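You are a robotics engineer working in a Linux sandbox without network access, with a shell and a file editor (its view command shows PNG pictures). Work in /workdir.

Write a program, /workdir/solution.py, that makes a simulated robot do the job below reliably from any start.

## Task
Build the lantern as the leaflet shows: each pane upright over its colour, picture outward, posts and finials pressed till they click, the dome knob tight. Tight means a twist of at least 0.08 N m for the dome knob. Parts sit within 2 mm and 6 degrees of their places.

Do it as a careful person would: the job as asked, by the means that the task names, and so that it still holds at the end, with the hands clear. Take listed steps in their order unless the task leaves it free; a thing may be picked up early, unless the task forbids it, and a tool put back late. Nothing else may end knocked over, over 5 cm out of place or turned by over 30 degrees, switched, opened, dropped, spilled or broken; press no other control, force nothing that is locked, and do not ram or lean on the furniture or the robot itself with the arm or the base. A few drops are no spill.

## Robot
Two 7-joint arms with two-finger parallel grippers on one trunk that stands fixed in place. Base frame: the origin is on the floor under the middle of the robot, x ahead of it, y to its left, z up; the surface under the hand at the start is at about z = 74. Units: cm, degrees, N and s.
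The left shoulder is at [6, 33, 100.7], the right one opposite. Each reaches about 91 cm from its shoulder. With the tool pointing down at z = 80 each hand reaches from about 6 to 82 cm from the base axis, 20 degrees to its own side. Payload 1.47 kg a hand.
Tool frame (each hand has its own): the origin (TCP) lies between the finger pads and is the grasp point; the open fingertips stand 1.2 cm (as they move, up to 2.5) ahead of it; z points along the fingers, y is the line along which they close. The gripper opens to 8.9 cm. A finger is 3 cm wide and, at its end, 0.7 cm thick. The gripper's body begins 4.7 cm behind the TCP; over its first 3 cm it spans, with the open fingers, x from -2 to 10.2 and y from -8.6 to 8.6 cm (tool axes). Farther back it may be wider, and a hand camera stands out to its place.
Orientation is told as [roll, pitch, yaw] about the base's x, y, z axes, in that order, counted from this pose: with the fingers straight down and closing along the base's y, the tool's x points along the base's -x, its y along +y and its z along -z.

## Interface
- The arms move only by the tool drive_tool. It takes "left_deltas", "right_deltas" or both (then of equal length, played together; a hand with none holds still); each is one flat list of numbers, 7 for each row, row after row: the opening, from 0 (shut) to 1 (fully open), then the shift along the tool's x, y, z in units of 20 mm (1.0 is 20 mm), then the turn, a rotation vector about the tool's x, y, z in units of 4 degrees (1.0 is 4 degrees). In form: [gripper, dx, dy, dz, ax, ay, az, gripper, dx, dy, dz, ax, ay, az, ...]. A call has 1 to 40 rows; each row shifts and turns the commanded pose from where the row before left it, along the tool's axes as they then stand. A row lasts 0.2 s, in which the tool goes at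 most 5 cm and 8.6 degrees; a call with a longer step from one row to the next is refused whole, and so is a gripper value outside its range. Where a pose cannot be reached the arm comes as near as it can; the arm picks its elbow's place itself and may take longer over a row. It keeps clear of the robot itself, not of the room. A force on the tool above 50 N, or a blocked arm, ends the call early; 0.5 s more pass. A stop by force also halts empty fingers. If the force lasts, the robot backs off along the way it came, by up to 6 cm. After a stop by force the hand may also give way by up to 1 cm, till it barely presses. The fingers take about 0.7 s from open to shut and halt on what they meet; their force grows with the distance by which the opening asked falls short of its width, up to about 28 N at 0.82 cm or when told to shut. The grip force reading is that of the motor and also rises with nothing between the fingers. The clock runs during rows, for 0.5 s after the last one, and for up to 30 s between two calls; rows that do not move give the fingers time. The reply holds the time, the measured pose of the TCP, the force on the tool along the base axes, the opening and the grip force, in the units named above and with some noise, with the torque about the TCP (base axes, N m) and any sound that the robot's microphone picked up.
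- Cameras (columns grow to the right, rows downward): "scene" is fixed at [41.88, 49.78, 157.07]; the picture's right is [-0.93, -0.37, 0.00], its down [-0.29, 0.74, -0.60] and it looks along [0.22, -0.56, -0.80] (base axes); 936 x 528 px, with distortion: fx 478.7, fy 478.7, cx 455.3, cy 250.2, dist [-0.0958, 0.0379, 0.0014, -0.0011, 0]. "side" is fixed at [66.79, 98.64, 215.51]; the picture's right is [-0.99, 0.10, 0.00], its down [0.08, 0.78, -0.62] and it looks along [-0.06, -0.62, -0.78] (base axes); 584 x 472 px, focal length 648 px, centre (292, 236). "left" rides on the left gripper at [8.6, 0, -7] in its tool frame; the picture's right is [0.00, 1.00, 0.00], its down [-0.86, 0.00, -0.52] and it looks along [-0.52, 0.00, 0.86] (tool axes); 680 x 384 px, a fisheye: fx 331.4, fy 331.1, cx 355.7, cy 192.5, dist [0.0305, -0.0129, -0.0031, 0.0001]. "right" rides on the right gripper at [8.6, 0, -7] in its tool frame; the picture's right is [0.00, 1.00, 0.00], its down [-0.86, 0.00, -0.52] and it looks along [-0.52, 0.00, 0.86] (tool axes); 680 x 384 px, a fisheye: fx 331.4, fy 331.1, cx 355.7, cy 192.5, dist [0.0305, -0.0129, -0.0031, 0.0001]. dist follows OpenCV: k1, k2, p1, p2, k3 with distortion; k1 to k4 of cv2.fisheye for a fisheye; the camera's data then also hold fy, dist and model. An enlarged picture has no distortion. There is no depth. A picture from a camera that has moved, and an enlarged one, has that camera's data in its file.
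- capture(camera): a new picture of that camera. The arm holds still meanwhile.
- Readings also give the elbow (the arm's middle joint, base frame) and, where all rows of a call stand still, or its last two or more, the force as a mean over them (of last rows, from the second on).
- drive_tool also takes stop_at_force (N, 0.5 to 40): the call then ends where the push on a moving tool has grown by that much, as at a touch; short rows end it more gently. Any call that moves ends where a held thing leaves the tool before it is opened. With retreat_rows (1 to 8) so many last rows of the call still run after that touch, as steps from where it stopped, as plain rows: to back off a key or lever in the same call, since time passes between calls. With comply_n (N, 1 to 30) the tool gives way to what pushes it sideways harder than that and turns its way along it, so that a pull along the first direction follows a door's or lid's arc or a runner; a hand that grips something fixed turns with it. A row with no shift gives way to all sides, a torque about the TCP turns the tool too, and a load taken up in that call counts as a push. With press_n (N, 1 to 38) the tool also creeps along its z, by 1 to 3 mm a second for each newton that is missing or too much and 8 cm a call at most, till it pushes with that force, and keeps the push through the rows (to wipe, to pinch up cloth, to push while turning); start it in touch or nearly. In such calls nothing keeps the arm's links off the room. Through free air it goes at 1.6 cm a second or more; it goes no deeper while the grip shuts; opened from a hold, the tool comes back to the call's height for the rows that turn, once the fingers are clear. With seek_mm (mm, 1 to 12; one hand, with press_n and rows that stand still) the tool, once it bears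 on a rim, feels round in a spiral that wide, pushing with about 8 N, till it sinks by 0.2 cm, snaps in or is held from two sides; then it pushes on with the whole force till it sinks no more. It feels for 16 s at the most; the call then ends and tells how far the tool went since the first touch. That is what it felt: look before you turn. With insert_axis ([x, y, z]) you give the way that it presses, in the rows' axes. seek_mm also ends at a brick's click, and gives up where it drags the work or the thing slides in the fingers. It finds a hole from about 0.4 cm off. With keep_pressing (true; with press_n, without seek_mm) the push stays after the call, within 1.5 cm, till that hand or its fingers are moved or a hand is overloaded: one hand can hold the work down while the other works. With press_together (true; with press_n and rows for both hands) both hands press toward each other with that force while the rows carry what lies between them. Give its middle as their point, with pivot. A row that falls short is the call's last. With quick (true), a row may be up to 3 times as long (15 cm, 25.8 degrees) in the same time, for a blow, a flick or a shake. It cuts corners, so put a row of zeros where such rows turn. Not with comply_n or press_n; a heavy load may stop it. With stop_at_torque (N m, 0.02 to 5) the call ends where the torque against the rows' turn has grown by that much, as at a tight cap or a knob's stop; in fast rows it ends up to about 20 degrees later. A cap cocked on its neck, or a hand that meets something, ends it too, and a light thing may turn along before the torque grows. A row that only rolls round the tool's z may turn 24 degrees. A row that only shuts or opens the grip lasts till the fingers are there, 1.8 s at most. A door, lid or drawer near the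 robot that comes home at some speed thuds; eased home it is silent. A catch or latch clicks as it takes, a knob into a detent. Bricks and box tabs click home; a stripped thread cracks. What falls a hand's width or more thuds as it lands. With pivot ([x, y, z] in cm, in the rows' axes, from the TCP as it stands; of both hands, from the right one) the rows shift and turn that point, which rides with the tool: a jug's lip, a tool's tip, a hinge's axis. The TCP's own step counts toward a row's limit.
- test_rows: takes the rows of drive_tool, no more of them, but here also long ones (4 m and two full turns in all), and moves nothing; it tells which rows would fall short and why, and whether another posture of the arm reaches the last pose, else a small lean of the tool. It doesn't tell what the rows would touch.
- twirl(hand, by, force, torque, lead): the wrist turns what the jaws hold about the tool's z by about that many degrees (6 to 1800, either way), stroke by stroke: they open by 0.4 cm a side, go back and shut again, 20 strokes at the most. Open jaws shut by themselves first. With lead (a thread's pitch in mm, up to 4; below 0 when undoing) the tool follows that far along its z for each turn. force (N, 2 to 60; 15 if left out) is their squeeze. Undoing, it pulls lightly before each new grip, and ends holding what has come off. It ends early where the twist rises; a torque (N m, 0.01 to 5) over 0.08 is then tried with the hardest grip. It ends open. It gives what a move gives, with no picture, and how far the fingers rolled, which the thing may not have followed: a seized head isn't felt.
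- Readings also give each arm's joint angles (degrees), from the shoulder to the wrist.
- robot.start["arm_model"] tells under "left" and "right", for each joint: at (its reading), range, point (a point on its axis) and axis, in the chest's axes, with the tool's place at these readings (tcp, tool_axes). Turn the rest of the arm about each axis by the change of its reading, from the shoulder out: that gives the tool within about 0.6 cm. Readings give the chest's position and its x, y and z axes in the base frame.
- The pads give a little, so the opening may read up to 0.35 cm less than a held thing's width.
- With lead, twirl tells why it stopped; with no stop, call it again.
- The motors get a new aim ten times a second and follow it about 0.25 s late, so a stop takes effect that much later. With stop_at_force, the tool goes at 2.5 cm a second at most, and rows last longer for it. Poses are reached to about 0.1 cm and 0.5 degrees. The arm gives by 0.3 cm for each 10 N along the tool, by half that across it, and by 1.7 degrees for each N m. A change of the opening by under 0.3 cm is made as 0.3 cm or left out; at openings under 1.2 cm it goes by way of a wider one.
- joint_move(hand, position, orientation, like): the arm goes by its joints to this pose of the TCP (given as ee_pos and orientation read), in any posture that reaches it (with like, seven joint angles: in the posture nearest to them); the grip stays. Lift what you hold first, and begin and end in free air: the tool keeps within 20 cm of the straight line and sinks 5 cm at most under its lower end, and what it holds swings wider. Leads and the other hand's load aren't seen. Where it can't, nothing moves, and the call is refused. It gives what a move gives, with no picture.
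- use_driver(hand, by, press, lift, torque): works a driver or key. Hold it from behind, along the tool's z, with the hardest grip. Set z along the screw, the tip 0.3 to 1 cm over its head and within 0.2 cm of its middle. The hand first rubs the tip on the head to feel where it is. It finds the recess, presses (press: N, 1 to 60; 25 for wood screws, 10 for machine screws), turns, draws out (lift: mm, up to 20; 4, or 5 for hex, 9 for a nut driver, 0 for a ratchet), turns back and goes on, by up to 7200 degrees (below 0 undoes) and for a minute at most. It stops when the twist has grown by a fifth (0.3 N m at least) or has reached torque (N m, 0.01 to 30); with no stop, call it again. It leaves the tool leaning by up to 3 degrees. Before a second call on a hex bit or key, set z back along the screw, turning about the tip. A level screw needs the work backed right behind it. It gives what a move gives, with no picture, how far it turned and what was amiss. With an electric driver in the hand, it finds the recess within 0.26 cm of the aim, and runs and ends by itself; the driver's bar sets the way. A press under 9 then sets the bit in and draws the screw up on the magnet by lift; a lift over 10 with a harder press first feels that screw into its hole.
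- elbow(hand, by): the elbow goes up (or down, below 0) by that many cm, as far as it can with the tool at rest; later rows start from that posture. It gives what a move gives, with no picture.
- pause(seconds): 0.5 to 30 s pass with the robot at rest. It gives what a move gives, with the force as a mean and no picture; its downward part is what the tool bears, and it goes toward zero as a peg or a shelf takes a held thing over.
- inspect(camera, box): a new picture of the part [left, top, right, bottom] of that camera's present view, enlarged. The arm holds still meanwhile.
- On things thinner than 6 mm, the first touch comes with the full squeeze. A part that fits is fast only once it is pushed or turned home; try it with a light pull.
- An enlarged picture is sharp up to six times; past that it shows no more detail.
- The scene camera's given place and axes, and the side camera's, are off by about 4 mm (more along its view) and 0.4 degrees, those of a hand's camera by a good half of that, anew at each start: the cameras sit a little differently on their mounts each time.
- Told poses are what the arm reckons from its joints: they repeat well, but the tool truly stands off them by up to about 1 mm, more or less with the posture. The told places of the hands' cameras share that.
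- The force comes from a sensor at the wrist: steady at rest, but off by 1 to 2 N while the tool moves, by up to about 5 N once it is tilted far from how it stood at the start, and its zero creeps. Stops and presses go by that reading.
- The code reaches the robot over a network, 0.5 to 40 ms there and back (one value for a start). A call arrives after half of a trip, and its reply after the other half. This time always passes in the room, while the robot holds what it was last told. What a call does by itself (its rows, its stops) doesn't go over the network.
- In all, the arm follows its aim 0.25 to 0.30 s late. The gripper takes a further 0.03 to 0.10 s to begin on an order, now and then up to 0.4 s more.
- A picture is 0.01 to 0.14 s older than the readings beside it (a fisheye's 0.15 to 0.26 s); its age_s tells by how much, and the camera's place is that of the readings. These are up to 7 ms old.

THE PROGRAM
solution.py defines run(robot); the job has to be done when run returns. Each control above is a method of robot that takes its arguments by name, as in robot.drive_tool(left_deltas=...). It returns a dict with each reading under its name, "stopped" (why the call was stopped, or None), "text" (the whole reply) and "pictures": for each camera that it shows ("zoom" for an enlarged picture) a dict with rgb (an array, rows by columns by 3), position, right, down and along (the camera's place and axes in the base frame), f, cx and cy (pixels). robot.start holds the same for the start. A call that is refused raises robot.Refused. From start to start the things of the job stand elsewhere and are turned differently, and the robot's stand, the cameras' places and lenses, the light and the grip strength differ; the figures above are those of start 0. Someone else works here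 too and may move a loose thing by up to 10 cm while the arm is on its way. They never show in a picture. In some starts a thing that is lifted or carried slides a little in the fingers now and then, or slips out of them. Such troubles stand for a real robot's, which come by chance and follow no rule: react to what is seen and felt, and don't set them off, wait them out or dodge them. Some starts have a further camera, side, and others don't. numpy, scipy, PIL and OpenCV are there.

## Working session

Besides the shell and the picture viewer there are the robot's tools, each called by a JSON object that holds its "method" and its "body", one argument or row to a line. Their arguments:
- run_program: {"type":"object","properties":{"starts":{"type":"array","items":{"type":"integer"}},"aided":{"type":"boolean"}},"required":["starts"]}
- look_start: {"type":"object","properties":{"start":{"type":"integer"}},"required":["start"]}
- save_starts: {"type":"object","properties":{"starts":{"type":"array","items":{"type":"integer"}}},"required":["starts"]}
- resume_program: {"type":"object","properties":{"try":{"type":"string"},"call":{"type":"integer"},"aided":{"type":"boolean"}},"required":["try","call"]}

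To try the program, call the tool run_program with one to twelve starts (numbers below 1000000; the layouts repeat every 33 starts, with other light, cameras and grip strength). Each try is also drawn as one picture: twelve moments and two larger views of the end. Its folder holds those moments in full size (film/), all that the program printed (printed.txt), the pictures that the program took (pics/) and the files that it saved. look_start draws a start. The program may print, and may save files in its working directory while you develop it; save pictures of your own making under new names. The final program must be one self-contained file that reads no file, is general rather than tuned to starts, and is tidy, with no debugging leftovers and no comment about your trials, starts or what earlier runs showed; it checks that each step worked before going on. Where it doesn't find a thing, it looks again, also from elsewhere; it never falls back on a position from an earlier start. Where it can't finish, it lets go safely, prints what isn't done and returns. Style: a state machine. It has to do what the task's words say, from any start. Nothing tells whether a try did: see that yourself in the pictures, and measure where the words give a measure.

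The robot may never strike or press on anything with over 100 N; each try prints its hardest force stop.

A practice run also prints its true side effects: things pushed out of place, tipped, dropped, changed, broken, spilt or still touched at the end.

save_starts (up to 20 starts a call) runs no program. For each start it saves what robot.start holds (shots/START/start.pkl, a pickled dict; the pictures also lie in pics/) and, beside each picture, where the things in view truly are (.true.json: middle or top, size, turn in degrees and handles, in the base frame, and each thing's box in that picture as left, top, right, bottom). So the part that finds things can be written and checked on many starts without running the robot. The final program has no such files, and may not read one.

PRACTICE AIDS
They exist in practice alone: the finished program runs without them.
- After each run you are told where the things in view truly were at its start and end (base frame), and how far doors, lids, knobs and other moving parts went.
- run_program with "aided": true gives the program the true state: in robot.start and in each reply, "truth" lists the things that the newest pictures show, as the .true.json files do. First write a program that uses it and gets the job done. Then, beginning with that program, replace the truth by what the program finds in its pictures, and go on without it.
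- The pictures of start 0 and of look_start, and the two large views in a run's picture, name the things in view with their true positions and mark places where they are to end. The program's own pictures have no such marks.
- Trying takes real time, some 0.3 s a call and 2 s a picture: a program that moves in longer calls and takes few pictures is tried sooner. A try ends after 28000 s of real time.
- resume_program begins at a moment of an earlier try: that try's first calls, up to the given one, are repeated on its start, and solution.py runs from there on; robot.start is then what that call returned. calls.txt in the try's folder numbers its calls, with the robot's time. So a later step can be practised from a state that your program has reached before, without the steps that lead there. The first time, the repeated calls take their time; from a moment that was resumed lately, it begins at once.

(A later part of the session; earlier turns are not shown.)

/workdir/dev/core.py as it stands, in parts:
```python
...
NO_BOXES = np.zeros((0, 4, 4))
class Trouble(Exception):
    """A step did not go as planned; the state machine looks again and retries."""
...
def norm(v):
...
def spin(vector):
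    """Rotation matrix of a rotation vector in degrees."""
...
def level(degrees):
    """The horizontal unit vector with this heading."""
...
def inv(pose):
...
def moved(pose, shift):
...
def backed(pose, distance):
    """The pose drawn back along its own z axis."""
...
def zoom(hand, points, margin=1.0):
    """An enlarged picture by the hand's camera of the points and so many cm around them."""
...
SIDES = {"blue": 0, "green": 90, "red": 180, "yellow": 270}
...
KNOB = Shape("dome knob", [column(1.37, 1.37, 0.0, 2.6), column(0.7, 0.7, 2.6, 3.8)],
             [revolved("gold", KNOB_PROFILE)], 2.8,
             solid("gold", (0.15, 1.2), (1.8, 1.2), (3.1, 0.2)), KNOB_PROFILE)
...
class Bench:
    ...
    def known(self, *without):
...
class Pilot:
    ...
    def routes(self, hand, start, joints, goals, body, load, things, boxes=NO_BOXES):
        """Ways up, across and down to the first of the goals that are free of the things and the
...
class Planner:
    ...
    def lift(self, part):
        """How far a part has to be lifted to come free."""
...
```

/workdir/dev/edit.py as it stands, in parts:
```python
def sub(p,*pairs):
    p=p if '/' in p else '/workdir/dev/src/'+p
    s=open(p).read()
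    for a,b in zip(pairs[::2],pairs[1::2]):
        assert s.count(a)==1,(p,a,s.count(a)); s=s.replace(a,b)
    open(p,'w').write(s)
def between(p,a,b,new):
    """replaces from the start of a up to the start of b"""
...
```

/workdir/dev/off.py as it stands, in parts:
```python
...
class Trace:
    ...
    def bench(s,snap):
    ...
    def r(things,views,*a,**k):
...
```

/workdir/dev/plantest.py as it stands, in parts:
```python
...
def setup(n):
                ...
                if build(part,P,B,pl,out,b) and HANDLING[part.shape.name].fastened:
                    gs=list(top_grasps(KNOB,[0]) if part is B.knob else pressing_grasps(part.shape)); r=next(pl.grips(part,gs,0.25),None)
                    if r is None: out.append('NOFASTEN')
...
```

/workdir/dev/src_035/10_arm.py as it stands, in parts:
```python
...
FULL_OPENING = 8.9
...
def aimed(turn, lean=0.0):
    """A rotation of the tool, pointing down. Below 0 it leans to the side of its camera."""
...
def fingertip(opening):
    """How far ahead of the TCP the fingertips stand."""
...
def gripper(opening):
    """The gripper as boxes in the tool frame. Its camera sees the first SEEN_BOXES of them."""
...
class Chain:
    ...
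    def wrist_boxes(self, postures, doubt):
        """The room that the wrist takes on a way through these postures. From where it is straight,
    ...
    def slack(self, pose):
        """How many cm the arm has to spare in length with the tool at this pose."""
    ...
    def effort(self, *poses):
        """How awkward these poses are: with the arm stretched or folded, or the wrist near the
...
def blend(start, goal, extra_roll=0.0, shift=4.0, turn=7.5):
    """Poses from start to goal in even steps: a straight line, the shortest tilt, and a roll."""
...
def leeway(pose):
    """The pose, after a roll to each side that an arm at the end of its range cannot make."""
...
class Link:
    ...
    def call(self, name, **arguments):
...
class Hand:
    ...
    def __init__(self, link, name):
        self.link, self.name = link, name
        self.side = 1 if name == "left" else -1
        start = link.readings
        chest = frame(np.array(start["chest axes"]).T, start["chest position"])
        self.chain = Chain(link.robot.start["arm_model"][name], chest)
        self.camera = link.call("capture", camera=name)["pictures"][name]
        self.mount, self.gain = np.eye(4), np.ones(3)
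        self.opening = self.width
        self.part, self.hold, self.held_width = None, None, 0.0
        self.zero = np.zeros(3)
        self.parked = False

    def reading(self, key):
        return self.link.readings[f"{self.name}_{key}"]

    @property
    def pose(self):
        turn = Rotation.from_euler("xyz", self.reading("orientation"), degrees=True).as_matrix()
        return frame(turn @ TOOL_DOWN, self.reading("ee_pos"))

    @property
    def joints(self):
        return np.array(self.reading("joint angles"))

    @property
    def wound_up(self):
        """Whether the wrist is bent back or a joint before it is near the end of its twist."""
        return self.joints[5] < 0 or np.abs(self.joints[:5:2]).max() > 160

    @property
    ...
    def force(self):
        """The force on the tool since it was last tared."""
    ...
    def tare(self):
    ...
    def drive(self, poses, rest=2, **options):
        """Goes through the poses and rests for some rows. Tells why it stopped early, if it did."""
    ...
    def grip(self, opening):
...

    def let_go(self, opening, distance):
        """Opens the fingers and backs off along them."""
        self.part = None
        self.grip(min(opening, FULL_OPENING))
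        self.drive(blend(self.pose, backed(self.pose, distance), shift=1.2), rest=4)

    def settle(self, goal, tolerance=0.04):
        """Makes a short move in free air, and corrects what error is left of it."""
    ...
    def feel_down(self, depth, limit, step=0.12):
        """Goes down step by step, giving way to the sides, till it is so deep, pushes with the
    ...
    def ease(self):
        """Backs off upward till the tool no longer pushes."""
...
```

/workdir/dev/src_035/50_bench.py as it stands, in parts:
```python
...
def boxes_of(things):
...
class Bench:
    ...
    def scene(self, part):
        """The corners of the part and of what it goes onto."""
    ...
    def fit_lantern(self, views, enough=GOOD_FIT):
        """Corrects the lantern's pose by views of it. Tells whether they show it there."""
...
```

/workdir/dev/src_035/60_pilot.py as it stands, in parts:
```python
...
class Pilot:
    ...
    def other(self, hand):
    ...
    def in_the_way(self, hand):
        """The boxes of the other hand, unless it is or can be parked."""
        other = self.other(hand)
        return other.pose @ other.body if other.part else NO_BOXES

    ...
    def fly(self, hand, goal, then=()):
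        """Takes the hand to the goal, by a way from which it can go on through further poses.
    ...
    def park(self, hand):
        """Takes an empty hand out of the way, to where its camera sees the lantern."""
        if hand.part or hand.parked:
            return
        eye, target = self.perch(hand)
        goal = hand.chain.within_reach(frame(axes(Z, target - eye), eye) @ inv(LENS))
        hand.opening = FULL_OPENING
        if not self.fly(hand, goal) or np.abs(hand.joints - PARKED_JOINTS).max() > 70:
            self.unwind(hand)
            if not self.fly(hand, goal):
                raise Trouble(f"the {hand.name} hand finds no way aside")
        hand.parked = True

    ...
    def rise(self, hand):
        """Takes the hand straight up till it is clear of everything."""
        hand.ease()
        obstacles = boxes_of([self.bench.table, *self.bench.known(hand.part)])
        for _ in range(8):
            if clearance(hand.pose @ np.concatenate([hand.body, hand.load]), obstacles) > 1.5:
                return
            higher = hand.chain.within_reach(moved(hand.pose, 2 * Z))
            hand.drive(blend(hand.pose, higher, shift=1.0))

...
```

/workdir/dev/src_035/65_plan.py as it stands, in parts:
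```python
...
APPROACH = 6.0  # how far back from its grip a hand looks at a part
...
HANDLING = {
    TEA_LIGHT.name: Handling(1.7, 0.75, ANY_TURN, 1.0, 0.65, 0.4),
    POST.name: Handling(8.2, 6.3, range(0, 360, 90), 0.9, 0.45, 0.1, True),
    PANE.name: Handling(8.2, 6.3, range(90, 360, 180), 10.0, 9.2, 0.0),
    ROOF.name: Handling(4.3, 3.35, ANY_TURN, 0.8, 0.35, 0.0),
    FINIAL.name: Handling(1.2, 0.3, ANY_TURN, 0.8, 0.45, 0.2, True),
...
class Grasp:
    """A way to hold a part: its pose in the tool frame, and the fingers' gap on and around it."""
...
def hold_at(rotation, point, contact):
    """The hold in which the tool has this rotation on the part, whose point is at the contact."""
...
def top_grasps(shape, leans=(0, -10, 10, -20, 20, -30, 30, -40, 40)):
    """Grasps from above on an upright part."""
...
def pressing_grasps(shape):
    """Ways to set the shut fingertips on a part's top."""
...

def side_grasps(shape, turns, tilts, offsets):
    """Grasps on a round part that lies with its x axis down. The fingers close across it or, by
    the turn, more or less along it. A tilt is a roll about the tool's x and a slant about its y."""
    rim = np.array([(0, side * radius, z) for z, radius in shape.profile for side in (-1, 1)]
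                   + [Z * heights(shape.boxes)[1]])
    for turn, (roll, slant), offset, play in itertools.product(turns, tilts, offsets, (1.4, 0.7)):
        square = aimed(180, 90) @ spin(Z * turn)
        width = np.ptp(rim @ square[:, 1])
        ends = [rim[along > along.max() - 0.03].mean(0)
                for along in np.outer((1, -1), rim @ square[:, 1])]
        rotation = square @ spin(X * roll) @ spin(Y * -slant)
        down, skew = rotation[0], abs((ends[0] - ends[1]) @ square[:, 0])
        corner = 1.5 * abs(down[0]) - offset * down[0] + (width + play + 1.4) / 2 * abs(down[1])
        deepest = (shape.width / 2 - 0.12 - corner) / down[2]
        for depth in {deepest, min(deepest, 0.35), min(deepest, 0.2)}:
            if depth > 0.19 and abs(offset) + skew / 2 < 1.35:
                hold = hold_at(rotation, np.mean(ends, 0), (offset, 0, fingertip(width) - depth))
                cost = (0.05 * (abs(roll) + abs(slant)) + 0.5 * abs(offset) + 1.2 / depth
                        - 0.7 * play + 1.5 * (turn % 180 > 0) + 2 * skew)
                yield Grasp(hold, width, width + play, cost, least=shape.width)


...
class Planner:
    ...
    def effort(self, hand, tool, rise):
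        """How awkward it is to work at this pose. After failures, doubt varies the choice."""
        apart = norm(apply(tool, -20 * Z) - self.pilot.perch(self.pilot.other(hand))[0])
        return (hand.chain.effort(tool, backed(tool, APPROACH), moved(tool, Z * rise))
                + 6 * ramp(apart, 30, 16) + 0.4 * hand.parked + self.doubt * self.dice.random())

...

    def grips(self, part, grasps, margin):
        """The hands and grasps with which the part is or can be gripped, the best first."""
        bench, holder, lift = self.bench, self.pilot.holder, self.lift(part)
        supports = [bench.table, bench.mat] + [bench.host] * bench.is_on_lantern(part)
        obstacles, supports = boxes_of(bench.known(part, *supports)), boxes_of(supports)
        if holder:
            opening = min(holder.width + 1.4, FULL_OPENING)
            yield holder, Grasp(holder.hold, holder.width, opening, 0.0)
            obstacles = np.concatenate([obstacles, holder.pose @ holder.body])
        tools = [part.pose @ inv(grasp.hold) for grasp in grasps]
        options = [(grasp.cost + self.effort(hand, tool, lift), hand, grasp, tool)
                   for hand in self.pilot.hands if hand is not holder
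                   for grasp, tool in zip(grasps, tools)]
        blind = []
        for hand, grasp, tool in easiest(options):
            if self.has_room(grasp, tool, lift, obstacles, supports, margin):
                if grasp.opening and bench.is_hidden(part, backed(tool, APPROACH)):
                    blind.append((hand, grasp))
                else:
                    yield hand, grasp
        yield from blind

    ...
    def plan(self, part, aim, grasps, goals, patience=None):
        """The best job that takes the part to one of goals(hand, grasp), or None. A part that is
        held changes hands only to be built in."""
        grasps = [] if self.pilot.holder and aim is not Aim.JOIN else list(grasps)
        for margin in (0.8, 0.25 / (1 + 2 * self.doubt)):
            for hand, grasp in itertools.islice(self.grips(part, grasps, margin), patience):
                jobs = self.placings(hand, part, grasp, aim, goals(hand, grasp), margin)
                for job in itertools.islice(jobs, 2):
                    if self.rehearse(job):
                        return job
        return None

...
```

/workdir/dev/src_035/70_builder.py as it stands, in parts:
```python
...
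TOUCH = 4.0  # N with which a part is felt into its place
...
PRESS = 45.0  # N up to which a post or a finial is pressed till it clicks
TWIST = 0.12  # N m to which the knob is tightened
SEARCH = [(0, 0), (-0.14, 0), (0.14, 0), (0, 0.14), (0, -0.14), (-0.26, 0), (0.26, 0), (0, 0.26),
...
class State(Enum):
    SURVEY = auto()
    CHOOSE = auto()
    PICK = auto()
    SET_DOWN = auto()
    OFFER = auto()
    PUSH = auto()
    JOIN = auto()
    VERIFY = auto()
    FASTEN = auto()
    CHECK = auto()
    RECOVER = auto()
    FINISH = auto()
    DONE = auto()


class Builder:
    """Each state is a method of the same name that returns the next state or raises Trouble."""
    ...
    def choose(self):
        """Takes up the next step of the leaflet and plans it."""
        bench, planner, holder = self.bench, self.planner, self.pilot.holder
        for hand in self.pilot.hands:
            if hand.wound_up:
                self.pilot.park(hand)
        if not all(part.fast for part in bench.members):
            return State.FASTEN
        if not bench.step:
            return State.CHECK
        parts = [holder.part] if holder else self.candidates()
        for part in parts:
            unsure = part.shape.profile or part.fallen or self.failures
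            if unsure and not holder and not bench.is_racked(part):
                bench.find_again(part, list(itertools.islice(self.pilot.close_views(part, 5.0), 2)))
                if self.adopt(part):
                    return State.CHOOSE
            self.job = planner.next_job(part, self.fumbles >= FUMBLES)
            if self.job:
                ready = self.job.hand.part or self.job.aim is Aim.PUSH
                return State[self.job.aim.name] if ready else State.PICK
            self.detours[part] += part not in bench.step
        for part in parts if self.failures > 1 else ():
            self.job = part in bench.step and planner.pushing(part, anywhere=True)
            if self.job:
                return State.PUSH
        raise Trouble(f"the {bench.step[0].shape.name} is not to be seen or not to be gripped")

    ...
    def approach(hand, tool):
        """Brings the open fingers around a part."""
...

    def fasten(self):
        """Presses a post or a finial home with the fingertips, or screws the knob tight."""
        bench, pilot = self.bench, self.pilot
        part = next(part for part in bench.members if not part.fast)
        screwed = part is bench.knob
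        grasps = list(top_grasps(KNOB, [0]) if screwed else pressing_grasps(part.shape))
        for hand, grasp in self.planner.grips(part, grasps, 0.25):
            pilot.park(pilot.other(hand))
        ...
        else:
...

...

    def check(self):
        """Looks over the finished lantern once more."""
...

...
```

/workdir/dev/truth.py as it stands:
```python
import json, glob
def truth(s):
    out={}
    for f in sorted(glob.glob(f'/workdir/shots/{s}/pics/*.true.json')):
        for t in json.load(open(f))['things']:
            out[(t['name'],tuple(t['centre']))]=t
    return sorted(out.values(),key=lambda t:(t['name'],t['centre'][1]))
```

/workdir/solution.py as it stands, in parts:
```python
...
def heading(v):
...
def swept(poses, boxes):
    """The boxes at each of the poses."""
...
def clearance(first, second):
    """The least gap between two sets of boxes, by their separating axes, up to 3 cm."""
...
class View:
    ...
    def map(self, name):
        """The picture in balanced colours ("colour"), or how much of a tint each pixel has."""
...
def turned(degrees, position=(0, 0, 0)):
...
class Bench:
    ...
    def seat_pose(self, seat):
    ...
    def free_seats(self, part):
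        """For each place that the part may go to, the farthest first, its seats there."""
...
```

```bash
cd /workdir; awk '$1>=1225 && $1<=1292' runs/035_start633/keep/log.txt | grep -v "fit \|view \|guess" | cut -c1-230; for s in 620 624 625 626 627 628 629 630 631 632; do echo == $s; grep -A1 "stopped twirl" runs/035_start$s/keep/log.txt | cut -c1-220 | grep -v '^--'; done
```

```text
1226 2018.9    feel 0.78 left 0.74 z 94.29 force [-0.9  0.3  5.3] aside [0.   0.06] calls 3
1230 2023.8    grip 4.40 -> 4.36 [-0.1  0.2 -0.1]
1231 2026.2 VERIFY [2435s]
1232 2026.2 CHOOSE [2436s]
1232 2026.2 FASTEN [2436s]
1232 2026.2 !! TROUBLE there is no way to fasten the dome knob
1232 2026.2 RECOVER [2436s]
1237 2039.5    follow right 45 rows top 114 [ 43.7 -33.7 113.7] [-64. -33.  31. 118.  44.  94.  86.]
1237 2039.5    fly right True 7s [ 43.7 -33.7 113.7] lean 28 cam -121 [-64. -33.  31. 118.  44.  94.  86.] slack 22.5
1239 2041.8    follow left 5 rows top 114 [ 43.7  35.6 113.7] [-15. -26.  -4. 119.  26.  82.  99.]
1239 2041.8    fly left True 2s [ 43.7  35.6 113.7] lean 28 cam 121 [-15. -26.  -4. 119.  26.  82.  99.] slack 22.0
1239 2041.8 SURVEY [2446s]
1241 2046.3    follow right 13 rows top 114 [ 32.5 -20.4 108.9] [-63. -77.  37. 129.  46. 111. 151.]
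1241 2046.3    fly right True 4s [ 32.5 -20.4 108.9] lean 8 cam 180 [-63. -77.  37. 129.  46. 111. 151.] slack 28.1
1244 2053.5    follow right 29 rows top 109 [ 48.2 -20.4 106. ] [-36. -48.  48. 142.  41.  41. -11.]
1244 2053.5    fly right True 6s [ 48.2 -20.4 106. ] lean 36 cam -0 [-36. -48.  48. 142.  41.  41. -11.] slack 32.9
1247 2056.9    follow right 10 rows top 106 [ 48.2   1.6 106. ] [-48. -50.  75. 117.  39.  48.  16.]
1247 2056.9    fly right True 3s [ 48.2   1.6 106. ] lean 36 cam -0 [-48. -50.  75. 117.  39.  48.  16.] slack 21.4
1250 2063.3    follow right 22 rows top 114 [ 43.7 -33.7 113.7] [-62. -33.  30. 118.  43.  93.  86.]
1250 2063.3    fly right True 5s [ 43.7 -33.7 113.7] lean 28 cam -121 [-62. -33.  30. 118.  43.  93.  86.] slack 22.5
1253 2074.8    follow left 45 rows top 114 [ 32.5   3.6 108.9] [  57.  -20.   -4.  119.   -8.   77. -125.]
1253 2074.8    fly left True 9s [ 32.5   3.6 108.9] lean 8 cam 180 [  57.  -20.   -4.  119.   -8.   77. -125.] slack 21.2
1256 2077.9    follow left 9 rows top 109 [ 28.5  19.6 100.9] [  52.  -52.  -13.  151.  -16.   75. -133.]
1256 2077.9    fly left True 3s [ 28.5  19.6 100.9] lean 8 cam 180 [  52.  -52.  -13.  151.  -16.   75. -133.] slack 36.4
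1259 2081.1    follow left 9 rows top 109 [ 32.5  33.6 108.9] [  46.  -57.  -26.  136.  -25.   91. -152.]
1259 2081.1    fly left True 2s [ 32.5  33.6 108.9] lean 8 cam 180 [  46.  -57.  -26.  136.  -25.   91. -152.] slack 29.7
1262 2088.3    follow left 29 rows top 109 [ 48.2  25.6 106. ] [ -1. -35.  12. 147.   0.  32.  12.]
1262 2088.3    fly left True 6s [ 48.2  25.6 106. ] lean 36 cam -0 [ -1. -35.  12. 147.   0.  32.  12.] slack 34.2
1263 2088.3    survey missing [] 1s
1263 2088.3      mat [61.5, 1.1, 74.3] t0 h0 | base [64.2, 1.0, 75.7] t0 h-0 | leafle [95.4, 0.6, 87.6] t0 h6 | post r [74.2, -20.5, 75.4] t1 h0 | pane r [53.1, 22.6, 75.3] t1 h0 | pane r [69.6, 22.7, 75.1] t1 h8
1263 2088.3 CHOOSE [2491s]
1263 2088.3 FASTEN [2491s]
1265 2094.8    follow left 17 rows top 106 [64.1  1.  99.6] [ 16.  46.  28.  48. -20.  89. 126.]
1265 2094.8    fly left True 4s [64.1  1.  99.6] lean 0 cam 90 [ 16.  46.  28.  48. -20.  89. 126.] slack 1.6
1270 2163.0    twirl 1080.0 [64.07, 0.9, 93.84] [-0.9, -1.8, -0.3] 4.25
1271 2224.1    twirl 1010.0 [64.2, 0.93, 93.6] [-0.8, -2.2, -0.3] 4.25
1272 2247.1    stopped twirl the twist at the wrist rose to the torque asked for
1272 2247.1    twirl 86.0 [64.26, 0.93, 93.55] [-1.2, -1.6, -0.3] 4.28
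1273 2248.6 CHOOSE [2743s]
1273 2248.6 CHECK [2743s]
1275 2252.4    follow left 10 rows top 98 [55.9  0.9 98.3] [   7.   14.   32.  105.  -26.   50. -128.]
1275 2252.4    fly left True 2s [55.9  0.9 98.3] lean 20 cam 180 [   7.   14.   32.  105.  -26.   50. -128.] slack 16.1
1279 2263.2    follow left 41 rows top 98 [64.1  9.1 98.3] [16. 27.  0. 82. 21. 68. 98.]
1279 2263.2    fly left True 6s [64.1  9.1 98.3] lean 20 cam 90 [16. 27.  0. 82. 21. 68. 98.] slack 8.7
1282 2269.3    follow left 21 rows top 101 [ 63.2   1.4 100.9] [17. 21. 14. 91. -6. 49.  3.]
1282 2269.3    fly left True 4s [ 63.2   1.4 100.9] lean 20 cam -30 [17. 21. 14. 91. -6. 49.  3.] slack 10.9
1283 2269.3 !! TROUBLE the roof is not in its place
1283 2269.3 RECOVER [2760s]
1287 2274.1    follow right 5 rows top 114 [ 43.7 -33.7 113.7] [-61. -33.  30. 118.  43.  93.  86.]
1287 2274.1    fly right True 1s [ 43.7 -33.7 113.7] lean 28 cam -121 [-61. -33.  30. 118.  43.  93.  86.] slack 22.6
1289 2280.5    follow left 25 rows top 114 [ 43.7  35.6 113.7] [-12. -26.  -6. 119.  24.  81. 100.]
1289 2280.5    fly left True 4s [ 43.7  35.6 113.7] lean 28 cam 121 [-12. -26.  -6. 119.  24.  81. 100.] slack 22.0
1289 2280.5 SURVEY [2766s]
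1291 2285.0    follow right 13 rows top 114 [ 35.4 -25.2 112.2] [-67. -66.  37. 123.  41. 107. 147.]
1291 2285.0    fly right True 4s [ 35.4 -25.2 112.2] lean 8 cam 180 [-67. -66.  37. 123.  41. 107. 147.] slack 24.9
== 620
1138 2004.5    stopped twirl the twist at the wrist rose to the torque asked for
1138 2004.5    twirl 290.0 [63.94, 1.06, 93.92] [-0.2, -0.1, 0.1] 4.29
== 624
1063 1850.8    stopped twirl the twist at the wrist rose to the torque asked for
1063 1850.8    twirl 21.0 [59.14, 6.12, 93.82] [0.1, 1.5, 0.0] 4.25
== 625
1012 1742.7    stopped twirl the twist at the wrist rose to the torque asked for
1012 1742.7    twirl 284.0 [59.0, -9.11, 93.75] [0.1, 0.2, 0.6] 4.25
== 626
1147 2035.3    stopped twirl the twist at the wrist rose to the torque asked for
1147 2035.3    twirl 257.0 [58.91, -3.83, 94.09] [0.0, 0.3, 0.1] 4.32
== 627
1373 2212.7    stopped twirl the twist at the wrist rose to the torque asked for
1373 2212.7    twirl 265.0 [58.9, 0.99, 93.79] [0.4, 0.3, 0.4] 4.28
== 628
1179 1986.9    stopped twirl the twist at the wrist rose to the torque asked for
1179 1986.9    twirl 183.0 [64.07, 5.93, 93.77] [0.1, 0.0, 0.1] 4.25
== 629
1078 1860.6    stopped twirl the twist at the wrist rose to the torque asked for
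1078 1860.6    twirl 309.0 [53.92, -4.08, 93.95] [0.0, -0.9, -0.6] 4.17
== 630
1583 3048.7    stopped twirl the twist at the wrist rose to the torque asked for
1583 3048.7    twirl 283.0 [54.05, 0.84, 93.9] [-0.5, -0.4, -0.5] 4.24
== 631
1185 2021.4    stopped twirl the twist at the wrist rose to the torque asked for
1185 2021.4    twirl 132.0 [53.97, -4.04, 93.75] [-0.3, -0.3, 0.3] 4.24
== 632
1056 1815.8    stopped twirl the twist at the wrist rose to the torque asked for
1056 1815.8    twirl 234.0 [58.93, 5.87, 93.64] [-0.2, -0.1, -0.6] 4.29
```

```bash
cd /workdir; cat dev/edit.py; cat > /tmp/e1.py <<'EOF'
import sys; sys.path.insert(0,'/workdir/dev')
from edit import *
sub('10_arm.py','''        self.parked = False

    def reading''','''        self.parked = self.anchored = False

    def reading''')
sub('60_pilot.py','''        return other.pose @ other.body if other.part else NO_BOXES''','''        return other.pose @ other.body if other.part or other.anchored else NO_BOXES''',
'''        """Takes an empty hand out of the way, to where its camera sees the lantern."""
        if hand.part or hand.parked:''','''        """Takes an idle hand out of the way, to where its camera sees the lantern."""
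        if hand.part or hand.anchored or hand.parked:''',
'''        hand.ease()
        obstacles = boxes_of([self.bench.table''','''        hand.anchored = False
        hand.ease()
        obstacles = boxes_of([self.bench.table''')
sub('65_plan.py','''def side_grasps(''','''def steadying_grasps():
    """Ways to lay the shut fingers on the roof's brim, flat enough to stay under the other hand."""
    for side, slant, roll in itertools.product(SIDES.values(), (0, -20, 20), (-90, 90)):
        rotation = aimed(side + slant, 72) @ spin(Z * roll)
        yield Grasp(hold_at(rotation, 4.1 * level(side) + Z * 2.8, Z * fingertip(0.0)), 0.0, 0.0,
                    0.02 * abs(slant))


def side_grasps(''',
'''hand.chain.effort(tool, backed(tool, APPROACH), moved(tool, Z * rise))''','''hand.chain.effort(tool, backed(tool, APPROACH / 2), moved(tool, Z * rise))''')
sub('70_builder.py','''TWIST = 0.12''','''WEIGHT = 8.0  # N with which the lantern is held down while the knob is turned
TWIST = 0.12''',
'''    FASTEN = auto()
''','''    PRESS = auto()
    STEADY = auto()
    SCREW = auto()
''',
'''        if not all(part.fast for part in bench.members):
            return State.FASTEN
''','''        if bench.unfastened is bench.knob:
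            return State.STEADY if self.failures % 4 < 3 else State.SCREW
        if bench.unfastened:
            return State.PRESS
''')
sub('50_bench.py','''    @property
    def step(self):''','''    @property
    def unfastened(self):
        """The part that is in its seat but has yet to be pressed or screwed home, if any is."""
        return next((part for part in self.members if not part.fast), None)

    @property
    def step(self):''')
between('70_builder.py','    def fasten(self):','    def check(self):','''    def reach(self, part, grasps, hands):
        """Takes one of these hands to just before a part of the lantern. Gives it and its grasp."""
        pilot = self.pilot
        for hand, grasp in self.planner.grips(part, list(grasps), 0.25, hands):
            pilot.park(pilot.other(hand))
            hand.opening, tool = grasp.opening, part.pose @ inv(grasp.hold)
            if pilot.fly(hand, backed(tool, APPROACH), leeway(tool)):
                return hand, grasp
        raise Trouble(f"no hand gets to the {part.shape.name}")

    def sight(self, hand, part, grasp):
        """Looks at the lantern, and gives the tool's pose on a part that is not yet home."""
        if not self.bench.fit_lantern([zoom(hand, self.bench.scene(part))]):
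            raise Trouble("the lantern is not where it was")
        return moved(part.pose, Z * HANDLING[part.shape.name].rest) @ inv(grasp.hold)

    def press(self):
        """Presses a post or a finial till it clicks, or has borne the full force three times."""
        part, clicks = self.bench.unfastened, self.link.clicks
        hand, grasp = self.reach(part, pressing_grasps(part.shape), self.pilot.hands)
        hand.settle(moved(self.sight(hand, part, grasp), Z * 0.5), 0.08)
        hand.tare()
        hand.feel_down(2.0, PRESS)
        self.presses += hand.force[2] > 0.8 * PRESS
        hand.ease()
        if self.link.clicks == clicks and self.presses >= 3:
            self.silent.append(part)
        part.fast = self.link.clicks > clicks or part in self.silent
        hand.back_off(APPROACH - 2)
        return self.conclude(part, "did not click")

    def steady(self):
        """Holds the lantern down with the farther hand, so that it cannot turn with the knob."""
        roof = self.bench.roof
        hand = max(self.pilot.hands, key=lambda hand: norm(hand.chain.shoulder - roof.middle))
        tool = roof.pose @ inv(self.reach(roof, steadying_grasps(), [hand])[1].hold)
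        self.approach(hand, tool)
        if hand.feel_down(1.6, TOUCH / 2) < 0.1:
            raise Trouble("the roof is not where it was")
        hand.drive([], rest=6, press_n=WEIGHT, insert_axis=(-tool[2, :3]).tolist(),
                   keep_pressing=True)
        hand.anchored = True
        return State.SCREW

    def screw(self):
        """Turns the knob on till the twist rises to the one asked for."""
        pilot, knob = self.pilot, self.bench.knob
        free = [hand for hand in pilot.hands if not hand.anchored]
        hand, grasp = self.reach(knob, top_grasps(KNOB, [0]), free)
        self.approach(hand, self.sight(hand, knob, grasp))
        replies = (self.link.call("twirl", hand=hand.name, by=1080, force=15, torque=TWIST, lead=1.0)
                   for _ in range(5))
        knob.fast = any("rose to the torque" in str(reply["stopped"]) for reply in replies)
        hand.back_off(APPROACH - 2)
        pilot.park(hand)
        pilot.rise(pilot.other(hand))
        return self.conclude(knob, "is not tight")

    def conclude(self, part, fault):
        """Goes on if the part is fast. If it is not, it has to be found in its seat again."""
        if not part.fast:
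            part.seat = None
            raise Trouble(f"the {part.shape.name} {fault}")
        self.failures = self.presses = 0
        return State.CHOOSE

''')
EOF
grep -n "def between" -A8 dev/edit.py
```

```text
def sub(p,*pairs):
    p=p if '/' in p else '/workdir/dev/src/'+p
    s=open(p).read()
    for a,b in zip(pairs[::2],pairs[1::2]):
        assert s.count(a)==1,(p,a,s.count(a)); s=s.replace(a,b)
    open(p,'w').write(s)
def between(p,a,b,new):
    """replaces from the start of a up to the start of b"""
    p=p if '/' in p else '/workdir/dev/src/'+p
    s=open(p).read(); assert s.count(a)==1,(a,s.count(a)); i=s.index(a); j=len(s) if b is None else s.index(b,i)
    open(p,'w').write(s[:i]+new+s[j:])
7:def between(p,a,b,new):
8-    """replaces from the start of a up to the start of b"""
9-    p=p if '/' in p else '/workdir/dev/src/'+p
10-    s=open(p).read(); assert s.count(a)==1,(a,s.count(a)); i=s.index(a); j=len(s) if b is None else s.index(b,i)
11-    open(p,'w').write(s[:i]+new+s[j:])
```

```bash
cd /workdir; sed -i 's/State.STEADY if self.failures % 4 < 3 else State.SCREW/State.STEADY if self.failures < 3 else State.SCREW/' /tmp/e1.py; cat >> /tmp/e1.py <<'EOF'
sub('10_arm.py','''        self.grip(min(opening, FULL_OPENING))
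        self.drive(blend(self.pose, backed(self.pose, distance), shift=1.2), rest=4)
''','''        self.grip(min(opening, FULL_OPENING))
        self.back_off(distance)
''','''    def let_go(self''','''    def back_off(self, distance):
        self.drive(blend(self.pose, backed(self.pose, distance), shift=1.2), rest=4)

    def let_go(self''')
sub('65_plan.py','''    def grips(self, part, grasps, margin):
        """The hands and grasps with which the part is or can be gripped, the best first."""''',
'''    def grips(self, part, grasps, hands, margin):
        """Those hands and grasps with which the part is or can be gripped, the best first."""''',
'''                   for hand in self.pilot.hands if hand is not holder
                   for grasp, tool in zip(grasps, tools)]''','''                   for hand in hands if hand is not holder for grasp, tool in zip(grasps, tools)]''',
'''            for hand, grasp in itertools.islice(self.grips(part, grasps, margin), patience):
''','''            grips = self.grips(part, grasps, self.pilot.hands, margin)
            for hand, grasp in itertools.islice(grips, patience):
''')
sub('70_builder.py','list(grasps), 0.25, hands)','list(grasps), hands, 0.25)',
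'''        replies = (self.link.call("twirl", hand=hand.name, by=1080, force=15, torque=TWIST, lead=1.0)
                   for _ in range(5))
''','''        replies = (self.link.call("twirl", hand=hand.name, by=1080, force=15, torque=TWIST, lead=1)
                   for _ in range(5))
''')
EOF
python3 /tmp/e1.py && python3 dev/build.py && awk 'length>100' solution.py
sed -i 's/r=next(pl.grips(part,gs,0.25),None)/r=next(pl.grips(part,gs,P.hands,0.25),None)/' dev/plantest.py
cat > /tmp/st.py <<'EOF'
import sys; sys.path.insert(0,'/workdir/dev')
from plantest import *
for n in map(int,sys.argv[1:]):
  for yaw,dx in ((0,0),(8,0.7),(-25,-1)):
    F,link,B,P,pl,b=setup(n)
    B.base.pose=turned(yaw,b+X*dx)
    for step in B.steps:
        for part in step:
            s=B.free_seats(part)[0][0]; part.pose=B.seat_pose(s); part.seat=s
    me=Builder.__new__(Builder); me.link,me.bench,me.pilot,me.planner=link,B,P,pl
    for h in P.hands: P.park(h)
    try:
        roof=B.roof; helper=max(P.hands,key=lambda h:norm(h.chain.shoulder-roof.middle))
        t0=time.time()
        tool=roof.pose@inv(me.reach(roof,steadying_grasps(),[helper])[1].hold); helper.drive(blend(helper.pose,tool)); helper.anchored=True
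        hand,g=me.reach(B.knob,top_grasps(KNOB,[0]),[P.other(helper)]); t2=B.knob.pose@inv(g.hold); sl=hand.chain.slack(hand.pose); hand.drive(blend(hand.pose,t2))
        sw=swept([t2@turned(a) for a in range(0,360,10)],gripper(4.4))
        c=clearance(sw,helper.pose@helper.body); wb=clearance(hand.chain.wrist_boxes([hand.joints],0),helper.pose@helper.body)
        gap_roof=next(d for d in np.arange(0,2,0.02) if clearance(moved(tool,-Z*d)@gripper(0),roof.boxes)<0)
        hj=helper.joints.round(0); hand.back_off(4); P.park(hand); P.rise(helper); rise=helper.pose[2,3]-tool[2,3]; P.park(helper)
        print(n,b[:2],yaw,helper.name,f'from {heading(-tool[:3,2]):.0f} cam {heading(tool[:3,0]):.0f}',hj,f'slack {helper.chain.slack(tool):.0f} | worker slack {sl:.1f} clear {c:.1f} {wb:.1f} gap {gap_roof:.2f} rise {rise:.0f} swings {F.swings} {time.time()-t0:.0f}s')
    except Trouble as e: print(n,b[:2],yaw,'TROUBLE',e)
EOF
python3 /tmp/st.py 0 1 2 6 8 10 13 14 17 21
```

```text
0 [59.  1.] 0 right from -90 cam -0 [ 10.  31.  -4. 107.  84.  74. -47.] slack 19 | worker slack 5.7 clear 1.2 3.0 gap 0.38 rise 2 swings 4 0s
0 [59.  1.] 8 right from -82 cam 8 [  6.  39.  -0.  96.  75.  79. -43.] slack 14 | worker slack 5.1 clear 1.2 3.0 gap 0.38 rise 2 swings 4 0s
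0 [59.  1.] -25 right from 155 cam 65 [-68. -55. 114. 112. -39.  39.  29.] slack 19 | worker slack 6.4 clear 1.2 3.0 gap 0.38 rise 2 swings 4 0s
1 [64.  6.] 0 right from 180 cam 90 [  20.   31.   33.  115. -119.   62.   47.] slack 23 | worker slack 3.7 clear 1.2 3.0 gap 0.38 rise 2 swings 0 0s
1 [64.  6.] 8 right from -172 cam 98 [   9.   30.   40.  119. -131.   57.   48.] slack 24 | worker slack 3.1 clear 1.2 3.0 gap 0.38 rise 2 swings 0 0s
1 [64.  6.] -25 right from -115 cam -25 [ 68.  36. -53. 120. 128.  69. -43.] slack 24 | worker slack 4.6 clear 1.2 3.0 gap 0.38 rise 2 swings 0 0s
2 [54. -4.] 0 left from 90 cam -0 [ -1.  25.  14. 118.  84.  64. -50.] slack 24 | worker slack 10.9 clear 1.2 3.0 gap 0.38 rise 2 swings 0 0s
2 [54. -4.] 8 left from 98 cam 8 [  1.  21.  14. 124.  94.  59. -53.] slack 27 | worker slack 10.4 clear 1.2 3.0 gap 0.38 rise 2 swings 0 0s
2 [54. -4.] -25 left from 65 cam -25 [ -5.  44.  21.  89.  55.  81. -39.] slack 12 | worker slack 11.7 clear 1.2 3.0 gap 0.38 rise 2 swings 0 0s
6 [64.  1.] 0 right from 180 cam 90 [   9.   26.   38.  123. -123.   61.   49.] slack 26 | worker slack 1.6 clear 1.2 3.0 gap 0.38 rise 2 swings 0 0s
6 [64.  1.] 8 right from -172 cam 98 [-73. -94.  88. 129. -36. -37.  33.] slack 27 | worker slack 1.1 clear 1.2 3.0 gap 0.38 rise 2 swings 4 0s
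6 [64.  1.] -25 right from -115 cam -25 [ 132.  -62. -100.  118.   87.    3.  -67.] slack 26 | worker slack 2.4 clear 1.2 3.0 gap 0.38 rise 2 swings 0 0s
8 [49. -4.] 0 left from 90 cam -0 [  2.  18.  12. 128.  89.  65. -54.] slack 29 | worker slack 14.7 clear 1.2 3.0 gap 0.38 rise 2 swings 0 0s
8 [49. -4.] 8 left from -172 cam -82 [-40. -75. 100. 136.  -1.  14.   2.] slack 29 | worker slack 14.2 clear 1.2 3.0 gap 0.38 rise 2 swings 0 0s
8 [49. -4.] -25 left from 65 cam -25 [ -3.  35.  17. 103.  60.  80. -45.] slack 17 | worker slack 15.4 clear 1.2 3.0 gap 0.38 rise 2 swings 0 0s
10 [49.  1.] 0 right from -90 cam -0 [ 39.  20. -33. 129.  92.  79. -54.] slack 29 | worker slack 13.1 clear 1.2 3.0 gap 0.38 rise 2 swings 0 0s
10 [49.  1.] 8 right from -82 cam 8 [ 31.  26. -26. 119.  85.  85. -53.] slack 24 | worker slack 12.6 clear 1.2 3.0 gap 0.38 rise 2 swings 0 0s
10 [49.  1.] -25 right from 155 cam 65 [-52. -48. 113. 121. -40.  48.  34.] slack 23 | worker slack 13.9 clear 1.2 3.0 gap 0.38 rise 2 swings 0 0s
13 [64. -4.] 0 left from 180 cam -90 [-69. -76.  98. 124. -28. -11.  18.] slack 24 | worker slack 3.0 clear 1.2 3.0 gap 0.38 rise 2 swings 0 0s
13 [64. -4.] 8 left from -172 cam -82 [-72. -66. 104. 115. -44.   7.  30.] slack 21 | worker slack 2.4 clear 1.2 3.0 gap 0.38 rise 2 swings 0 0s
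13 [64. -4.] -25 left from 155 cam -115 [-73. -53. 108. 123. 178.  29. 144.] slack 28 | worker slack 3.8 clear 1.2 3.0 gap 0.38 rise 2 swings 0 0s
14 [54. 11.] 0 right from 180 cam 90 [-52. -74. 101. 125. -11.   5.   6.] slack 24 | worker slack 13.9 clear 1.2 3.0 gap 0.38 rise 2 swings 0 0s
14 [54. 11.] 8 right from -172 cam 98 [-53. -75. 101. 131.  -6. -10.  -1.] slack 27 | worker slack 13.3 clear 1.2 3.0 gap 0.38 rise 2 swings 0 0s
14 [54. 11.] -25 right from 155 cam 65 [-64. -69. 112.  95. -15.  51.  14.] slack 12 | worker slack 14.7 clear 1.2 3.0 gap 0.38 rise 2 swings 0 0s
17 [64. -9.] 0 left from 180 cam -90 [-72. -71. 102. 113. -43.  -1.  29.] slack 20 | worker slack 4.9 clear 1.2 3.0 gap 0.38 rise 2 swings 0 0s
17 [64. -9.] 8 left from -172 cam -82 [-78. -60. 113. 104. -50.  19.  31.] slack 17 | worker slack 4.3 clear 1.2 3.0 gap 0.38 rise 2 swings 4 0s
17 [64. -9.] -25 left from 155 cam -115 [-72. -62. 108. 114. 177.  22. 155.] slack 25 | worker slack 5.7 clear 1.2 3.0 gap 0.38 rise 2 swings 4 0s
21 [59. -9.] 0 left from 180 cam -90 [-61. -73. 101. 123. -25.  -0.  16.] slack 23 | worker slack 9.1 clear 1.2 3.0 gap 0.38 rise 2 swings 0 0s
21 [59. -9.] 8 left from 98 cam 8 [  7.  30.  14. 110.  94.  54. -48.] slack 21 | worker slack 8.5 clear 1.2 3.0 gap 0.38 rise 2 swings 0 0s
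21 [59. -9.] -25 left from 155 cam -115 [-81. -52. 124. 136.  14. -48. -50.] slack 29 | worker slack 9.9 clear 1.2 3.0 gap 0.38 rise 2 swings 0 0s
```

```bash
cd /workdir; cat > /tmp/st2.py <<'EOF'
import sys; sys.path.insert(0,'/workdir/dev')
from plantest import *
for n in map(int,sys.argv[1:]):
    F,link,B,P,pl,b=setup(n)
    for step in B.steps:
        for part in step:
            s=B.free_seats(part)[0][0]; part.pose=B.seat_pose(s); part.seat=s
    for h in P.hands: P.park(h)
    roof=B.roof; h=max(P.hands,key=lambda h:norm(h.chain.shoulder-roof.middle))
    print(n,b,h.name,B.leaflet.pose[:3,3]-b,'lift',pl.lift(roof))
    for hand,g in pl.grips(roof,list(steadying_grasps()),[h],0.25):
        t=roof.pose@inv(g.hold); r=next(P.routes(h,h.pose,h.joints,[backed(t,6),t],gripper(0),NO_BOXES,B.known()),None)
        print(f'  from {heading(-t[:3,2]):.0f} cam {heading(t[:3,0]):.0f} cost {g.cost+pl.effort(h,t,pl.lift(roof)):.1f} slack {h.chain.slack(t):.0f}',r and r[1].round(0))
t2=B.knob.pose@inv(next(top_grasps(KNOB,[0])).hold); t=roof.pose@inv(next(steadying_grasps()).hold)
for i,a in enumerate(gripper(4.4)):
    sw=swept([t2@turned(k) for k in range(0,360,10)],a[None]); print(i,[round(clearance(sw,t@c[None]),1) for c in gripper(0.0)])
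EOF
python3 /tmp/st2.py 1 6 13 14 21
```

```text
1 [64.   6.  74.8] right [17.   0.  -0.8] lift 9.5
  from 180 cam 90 cost -0.1 slack 23 [  16.   32.   37.  116. -120.   64.   46.]
  from -90 cam -0 cost 0.1 slack 14 [ 34.  45. -31.  93.  99.  84. -40.]
  from -160 cam 110 cost 0.3 slack 25 [-77. -80. 100. 128. -14. -42.  -1.]
  from -110 cam -20 cost 0.4 slack 21 [ 54.  38. -44. 112. 120.  71. -42.]
  from 160 cam 70 cost 0.5 slack 16 [ 34.  40.  27.  99. -99.  79.  42.]
  from 180 cam -90 cost 0.9 slack 23 [  54.   27.   -6.  114. -111.   49. -127.]
  from -90 cam 180 cost 1.1 slack 14 [ 26.  42. -19.  93.  93.  78. 140.]
  from -70 cam 20 cost 1.2 slack 5 [ 20.  60. -21.  62.  85.  99. -34.]
  from -160 cam -70 cost 1.2 slack 25 [-92. -51. 130. 127.  19. -44. 122.]
  from -110 cam 160 cost 1.4 slack 21 [ 33.  31. -18. 110. 112.  59. 133.]
  from 160 cam -110 cost 1.4 slack 16 [  56.   37.   -1.   99.  -87.   66. -137.]
  from -70 cam -160 cost 2.1 slack 5 [ 18.  59. -17.  62.  82.  97. 146.]
6 [64.   1.  74.8] right [17.   0.  -0.8] lift 9.5
  from 180 cam 90 cost -0.1 slack 26 [   4.   28.   44.  124. -125.   64.   48.]
  from -90 cam -0 cost 0.1 slack 14 [ 34.  46. -38.  95.  99.  92. -42.]
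  from -160 cam 110 cost 0.3 slack 28 [-84. -64. 112. 135.  -1. -49. -29.]
  from -110 cam -20 cost 0.4 slack 22 [ 57.  41. -54. 115. 120.  81. -41.]
  from 160 cam 70 cost 0.4 slack 20 [  28.   33.   28.  109. -101.   76.   46.]
  from 180 cam -90 cost 0.8 slack 26 [-69. -76. 101. 130.  -9. -16. 179.]
  from -160 cam -70 cost 1.0 slack 28 [ 13.  43.  35. 128.  27. -67.  61.]
  from -90 cam 180 cost 1.1 slack 14 [ 25.  42. -26.  95.  93.  85. 138.]
  from -70 cam 20 cost 1.1 slack 5 [ 19.  60. -27.  64.  86. 105. -37.]
  from -110 cam 160 cost 1.3 slack 22 [ 33.  30. -25. 114. 109.  66. 133.]
  from 160 cam -110 cost 1.3 slack 20 [  57.   31.   -7.  109.  -89.   62. -133.]
  from -70 cam -160 cost 1.9 slack 5 [ 17.  59. -23.  64.  83. 103. 143.]
13 [64.  -4.  74.8] left [17.   0.  -0.8] lift 9.5
  from 180 cam -90 cost -0.1 slack 24 [-69. -76.  98. 124. -30. -11.  20.]
  from 90 cam -0 cost 0.1 slack 14 [  1.  40.  12.  94.  77.  66. -40.]
  from 160 cam -110 cost 0.3 slack 27 [-71. -64. 106. 115. 179.  19. 156.]
  from 110 cam 20 cost 0.4 slack 21 [  7.  29.   9. 111. 103.  51. -50.]
  from -160 cam -70 cost 0.5 slack 18 [-78. -56. 117. 106. -47.  32.  30.]
  from 180 cam 90 cost 0.9 slack 24 [-69. -75. 110. 123.  35. -11. 139.]
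  from 90 cam 180 cost 1.1 slack 14 [ -7.  42.  22.  94.  72.  61. 141.]
  from 160 cam 70 cost 1.1 slack 27 [ 30.  40.  19. 124.  31. -62.  69.]
  from 70 cam -20 cost 1.1 slack 5 [ -2.  58.  17.  65.  55.  84. -30.]
  from 110 cam -160 cost 1.3 slack 21 [ -6.  31.  25. 110.  99.  44. 129.]
  from -160 cam 110 cost 1.4 slack 18 [-68. -84. 101. 109.  15.  24. 169.]
  from 70 cam 160 cost 2.0 slack 5 [ -4.  59.  21.  65.  53.  83. 151.]
14 [54.  11.  74.8] right [17.   0.  -0.8] lift 9.5
  from 180 cam 90 cost -0.1 slack 24 [-52. -74. 101. 125. -12.   5.   6.]
  from -90 cam -0 cost -0.0 slack 22 [  5.  29.  17. 113.  89.  57. -49.]
  from -110 cam -20 cost 0.2 slack 28 [  7.  21.  22. 125. 120.  43. -62.]
  from -160 cam 110 cost 0.4 slack 29 [-58. -70. 108. 136.   8. -30. -22.]
  from 160 cam 70 cost 0.5 slack 16 [-60. -67. 110. 105. -19.  40.  16.]
  from -70 cam 20 cost 0.5 slack 13 [  2.  42.  20.  94.  64.  72. -40.]
  from 180 cam -90 cost 0.9 slack 24 [-48. -96. 100. 120.  61.  16. 132.]
  from -90 cam 180 cost 0.9 slack 22 [-16.  35.  42. 114.  80.  45. 132.]
  from -110 cam 160 cost 1.0 slack 28 [-19.  29.  51. 123. 117.  32. 110.]
  from 160 cam -110 cost 1.3 slack 16 [ -55. -102.   90.  103.   39.   46.  158.]
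  from -160 cam -70 cost 1.3 slack 29 [-49. -92. 102. 119. 140.  12.  45.]
  from -70 cam -160 cost 1.4 slack 13 [-11.  46.  37.  95.  53.  63. 145.]
21 [59.  -9.  74.8] left [17.   0.  -0.8] lift 9.5
  from 180 cam -90 cost -0.1 slack 23 [-61. -73. 101. 122. -26.  -0.  16.]
  from 90 cam -0 cost 0.0 slack 18 [  5.  34.  14. 104.  84.  60. -44.]
  from 160 cam -110 cost 0.3 slack 27 [-69. -68. 109. 132.   5. -35. -24.]
  from 110 cam 20 cost 0.3 slack 24 [ 10.  25.  14. 117. 112.  46. -56.]
  from -160 cam -70 cost 0.5 slack 16 [-70. -61. 115. 103. -33.  38.  23.]
  from 70 cam -20 cost 0.6 slack 9 [  1.  49.  19.  80.  60.  76. -35.]
  from 180 cam 90 cost 0.9 slack 23 [-58. -84. 106. 120.  46.   2. 137.]
  from 90 cam 180 cost 1.0 slack 18 [-10.  38.  32. 104.  76.  52. 137.]
  from 160 cam 70 cost 1.2 slack 27 [ 20.  51.  45. 119.  38. -75.  50.]
  from 110 cam -160 cost 1.2 slack 24 [-10.  30.  37. 116. 108.  37. 120.]
  from -160 cam 110 cost 1.4 slack 16 [-61. -92.  96. 104.  27.  36. 164.]
  from 70 cam 160 cost 1.5 slack 9 [ -6.  52.  29.  81.  52.  72. 148.]
0 [2.7, 2.0, 3.0, 1.3, 3.0, 3.0, 3.0, 3.0, 3.0, 3.0, 3.0, 3.0, 3.0, 3.0]
1 [2.7, 2.0, 3.0, 1.3, 3.0, 3.0, 3.0, 3.0, 3.0, 3.0, 3.0, 3.0, 3.0, 3.0]
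2 [3.0, 2.6, 3.0, 2.0, 3.0, 3.0, 3.0, 3.0, 3.0, 3.0, 3.0, 3.0, 3.0, 3.0]
3 [3.0, 2.6, 3.0, 2.0, 3.0, 3.0, 3.0, 3.0, 3.0, 3.0, 3.0, 3.0, 3.0, 3.0]
4 [3.0, 3.0, 3.0, 3.0, 3.0, 3.0, 3.0, 2.6, 3.0, 3.0, 3.0, 3.0, 3.0, 3.0]
5 [3.0, 3.0, 3.0, 3.0, 3.0, 3.0, 3.0, 2.6, 3.0, 3.0, 3.0, 3.0, 3.0, 3.0]
6 [3.0, 3.0, 3.0, 3.0, 3.0, 3.0, 3.0, 1.2, 1.8, 3.0, 3.0, 3.0, 3.0, 3.0]
7 [3.0, 3.0, 3.0, 3.0, 3.0, 3.0, 3.0, 1.2, 1.8, 3.0, 3.0, 3.0, 3.0, 3.0]
8 [3.0, 3.0, 3.0, 3.0, 3.0, 3.0, 3.0, 3.0, 3.0, 3.0, 3.0, 3.0, 3.0, 3.0]
9 [3.0, 3.0, 3.0, 3.0, 3.0, 3.0, 3.0, 3.0, 3.0, 3.0, 3.0, 3.0, 3.0, 3.0]
10 [3.0, 3.0, 3.0, 3.0, 3.0, 3.0, 3.0, 3.0, 3.0, 3.0, 3.0, 3.0, 3.0, 3.0]
11 [3.0, 3.0, 3.0, 3.0, 3.0, 3.0, 3.0, 3.0, 3.0, 3.0, 3.0, 3.0, 3.0, 3.0]
12 [3.0, 3.0, 3.0, 3.0, 3.0, 3.0, 3.0, 3.0, 3.0, 3.0, 3.0, 3.0, 3.0, 3.0]
13 [3.0, 3.0, 3.0, 3.0, 3.0, 3.0, 3.0, 3.0, 3.0, 3.0, 3.0, 3.0, 3.0, 3.0]
```

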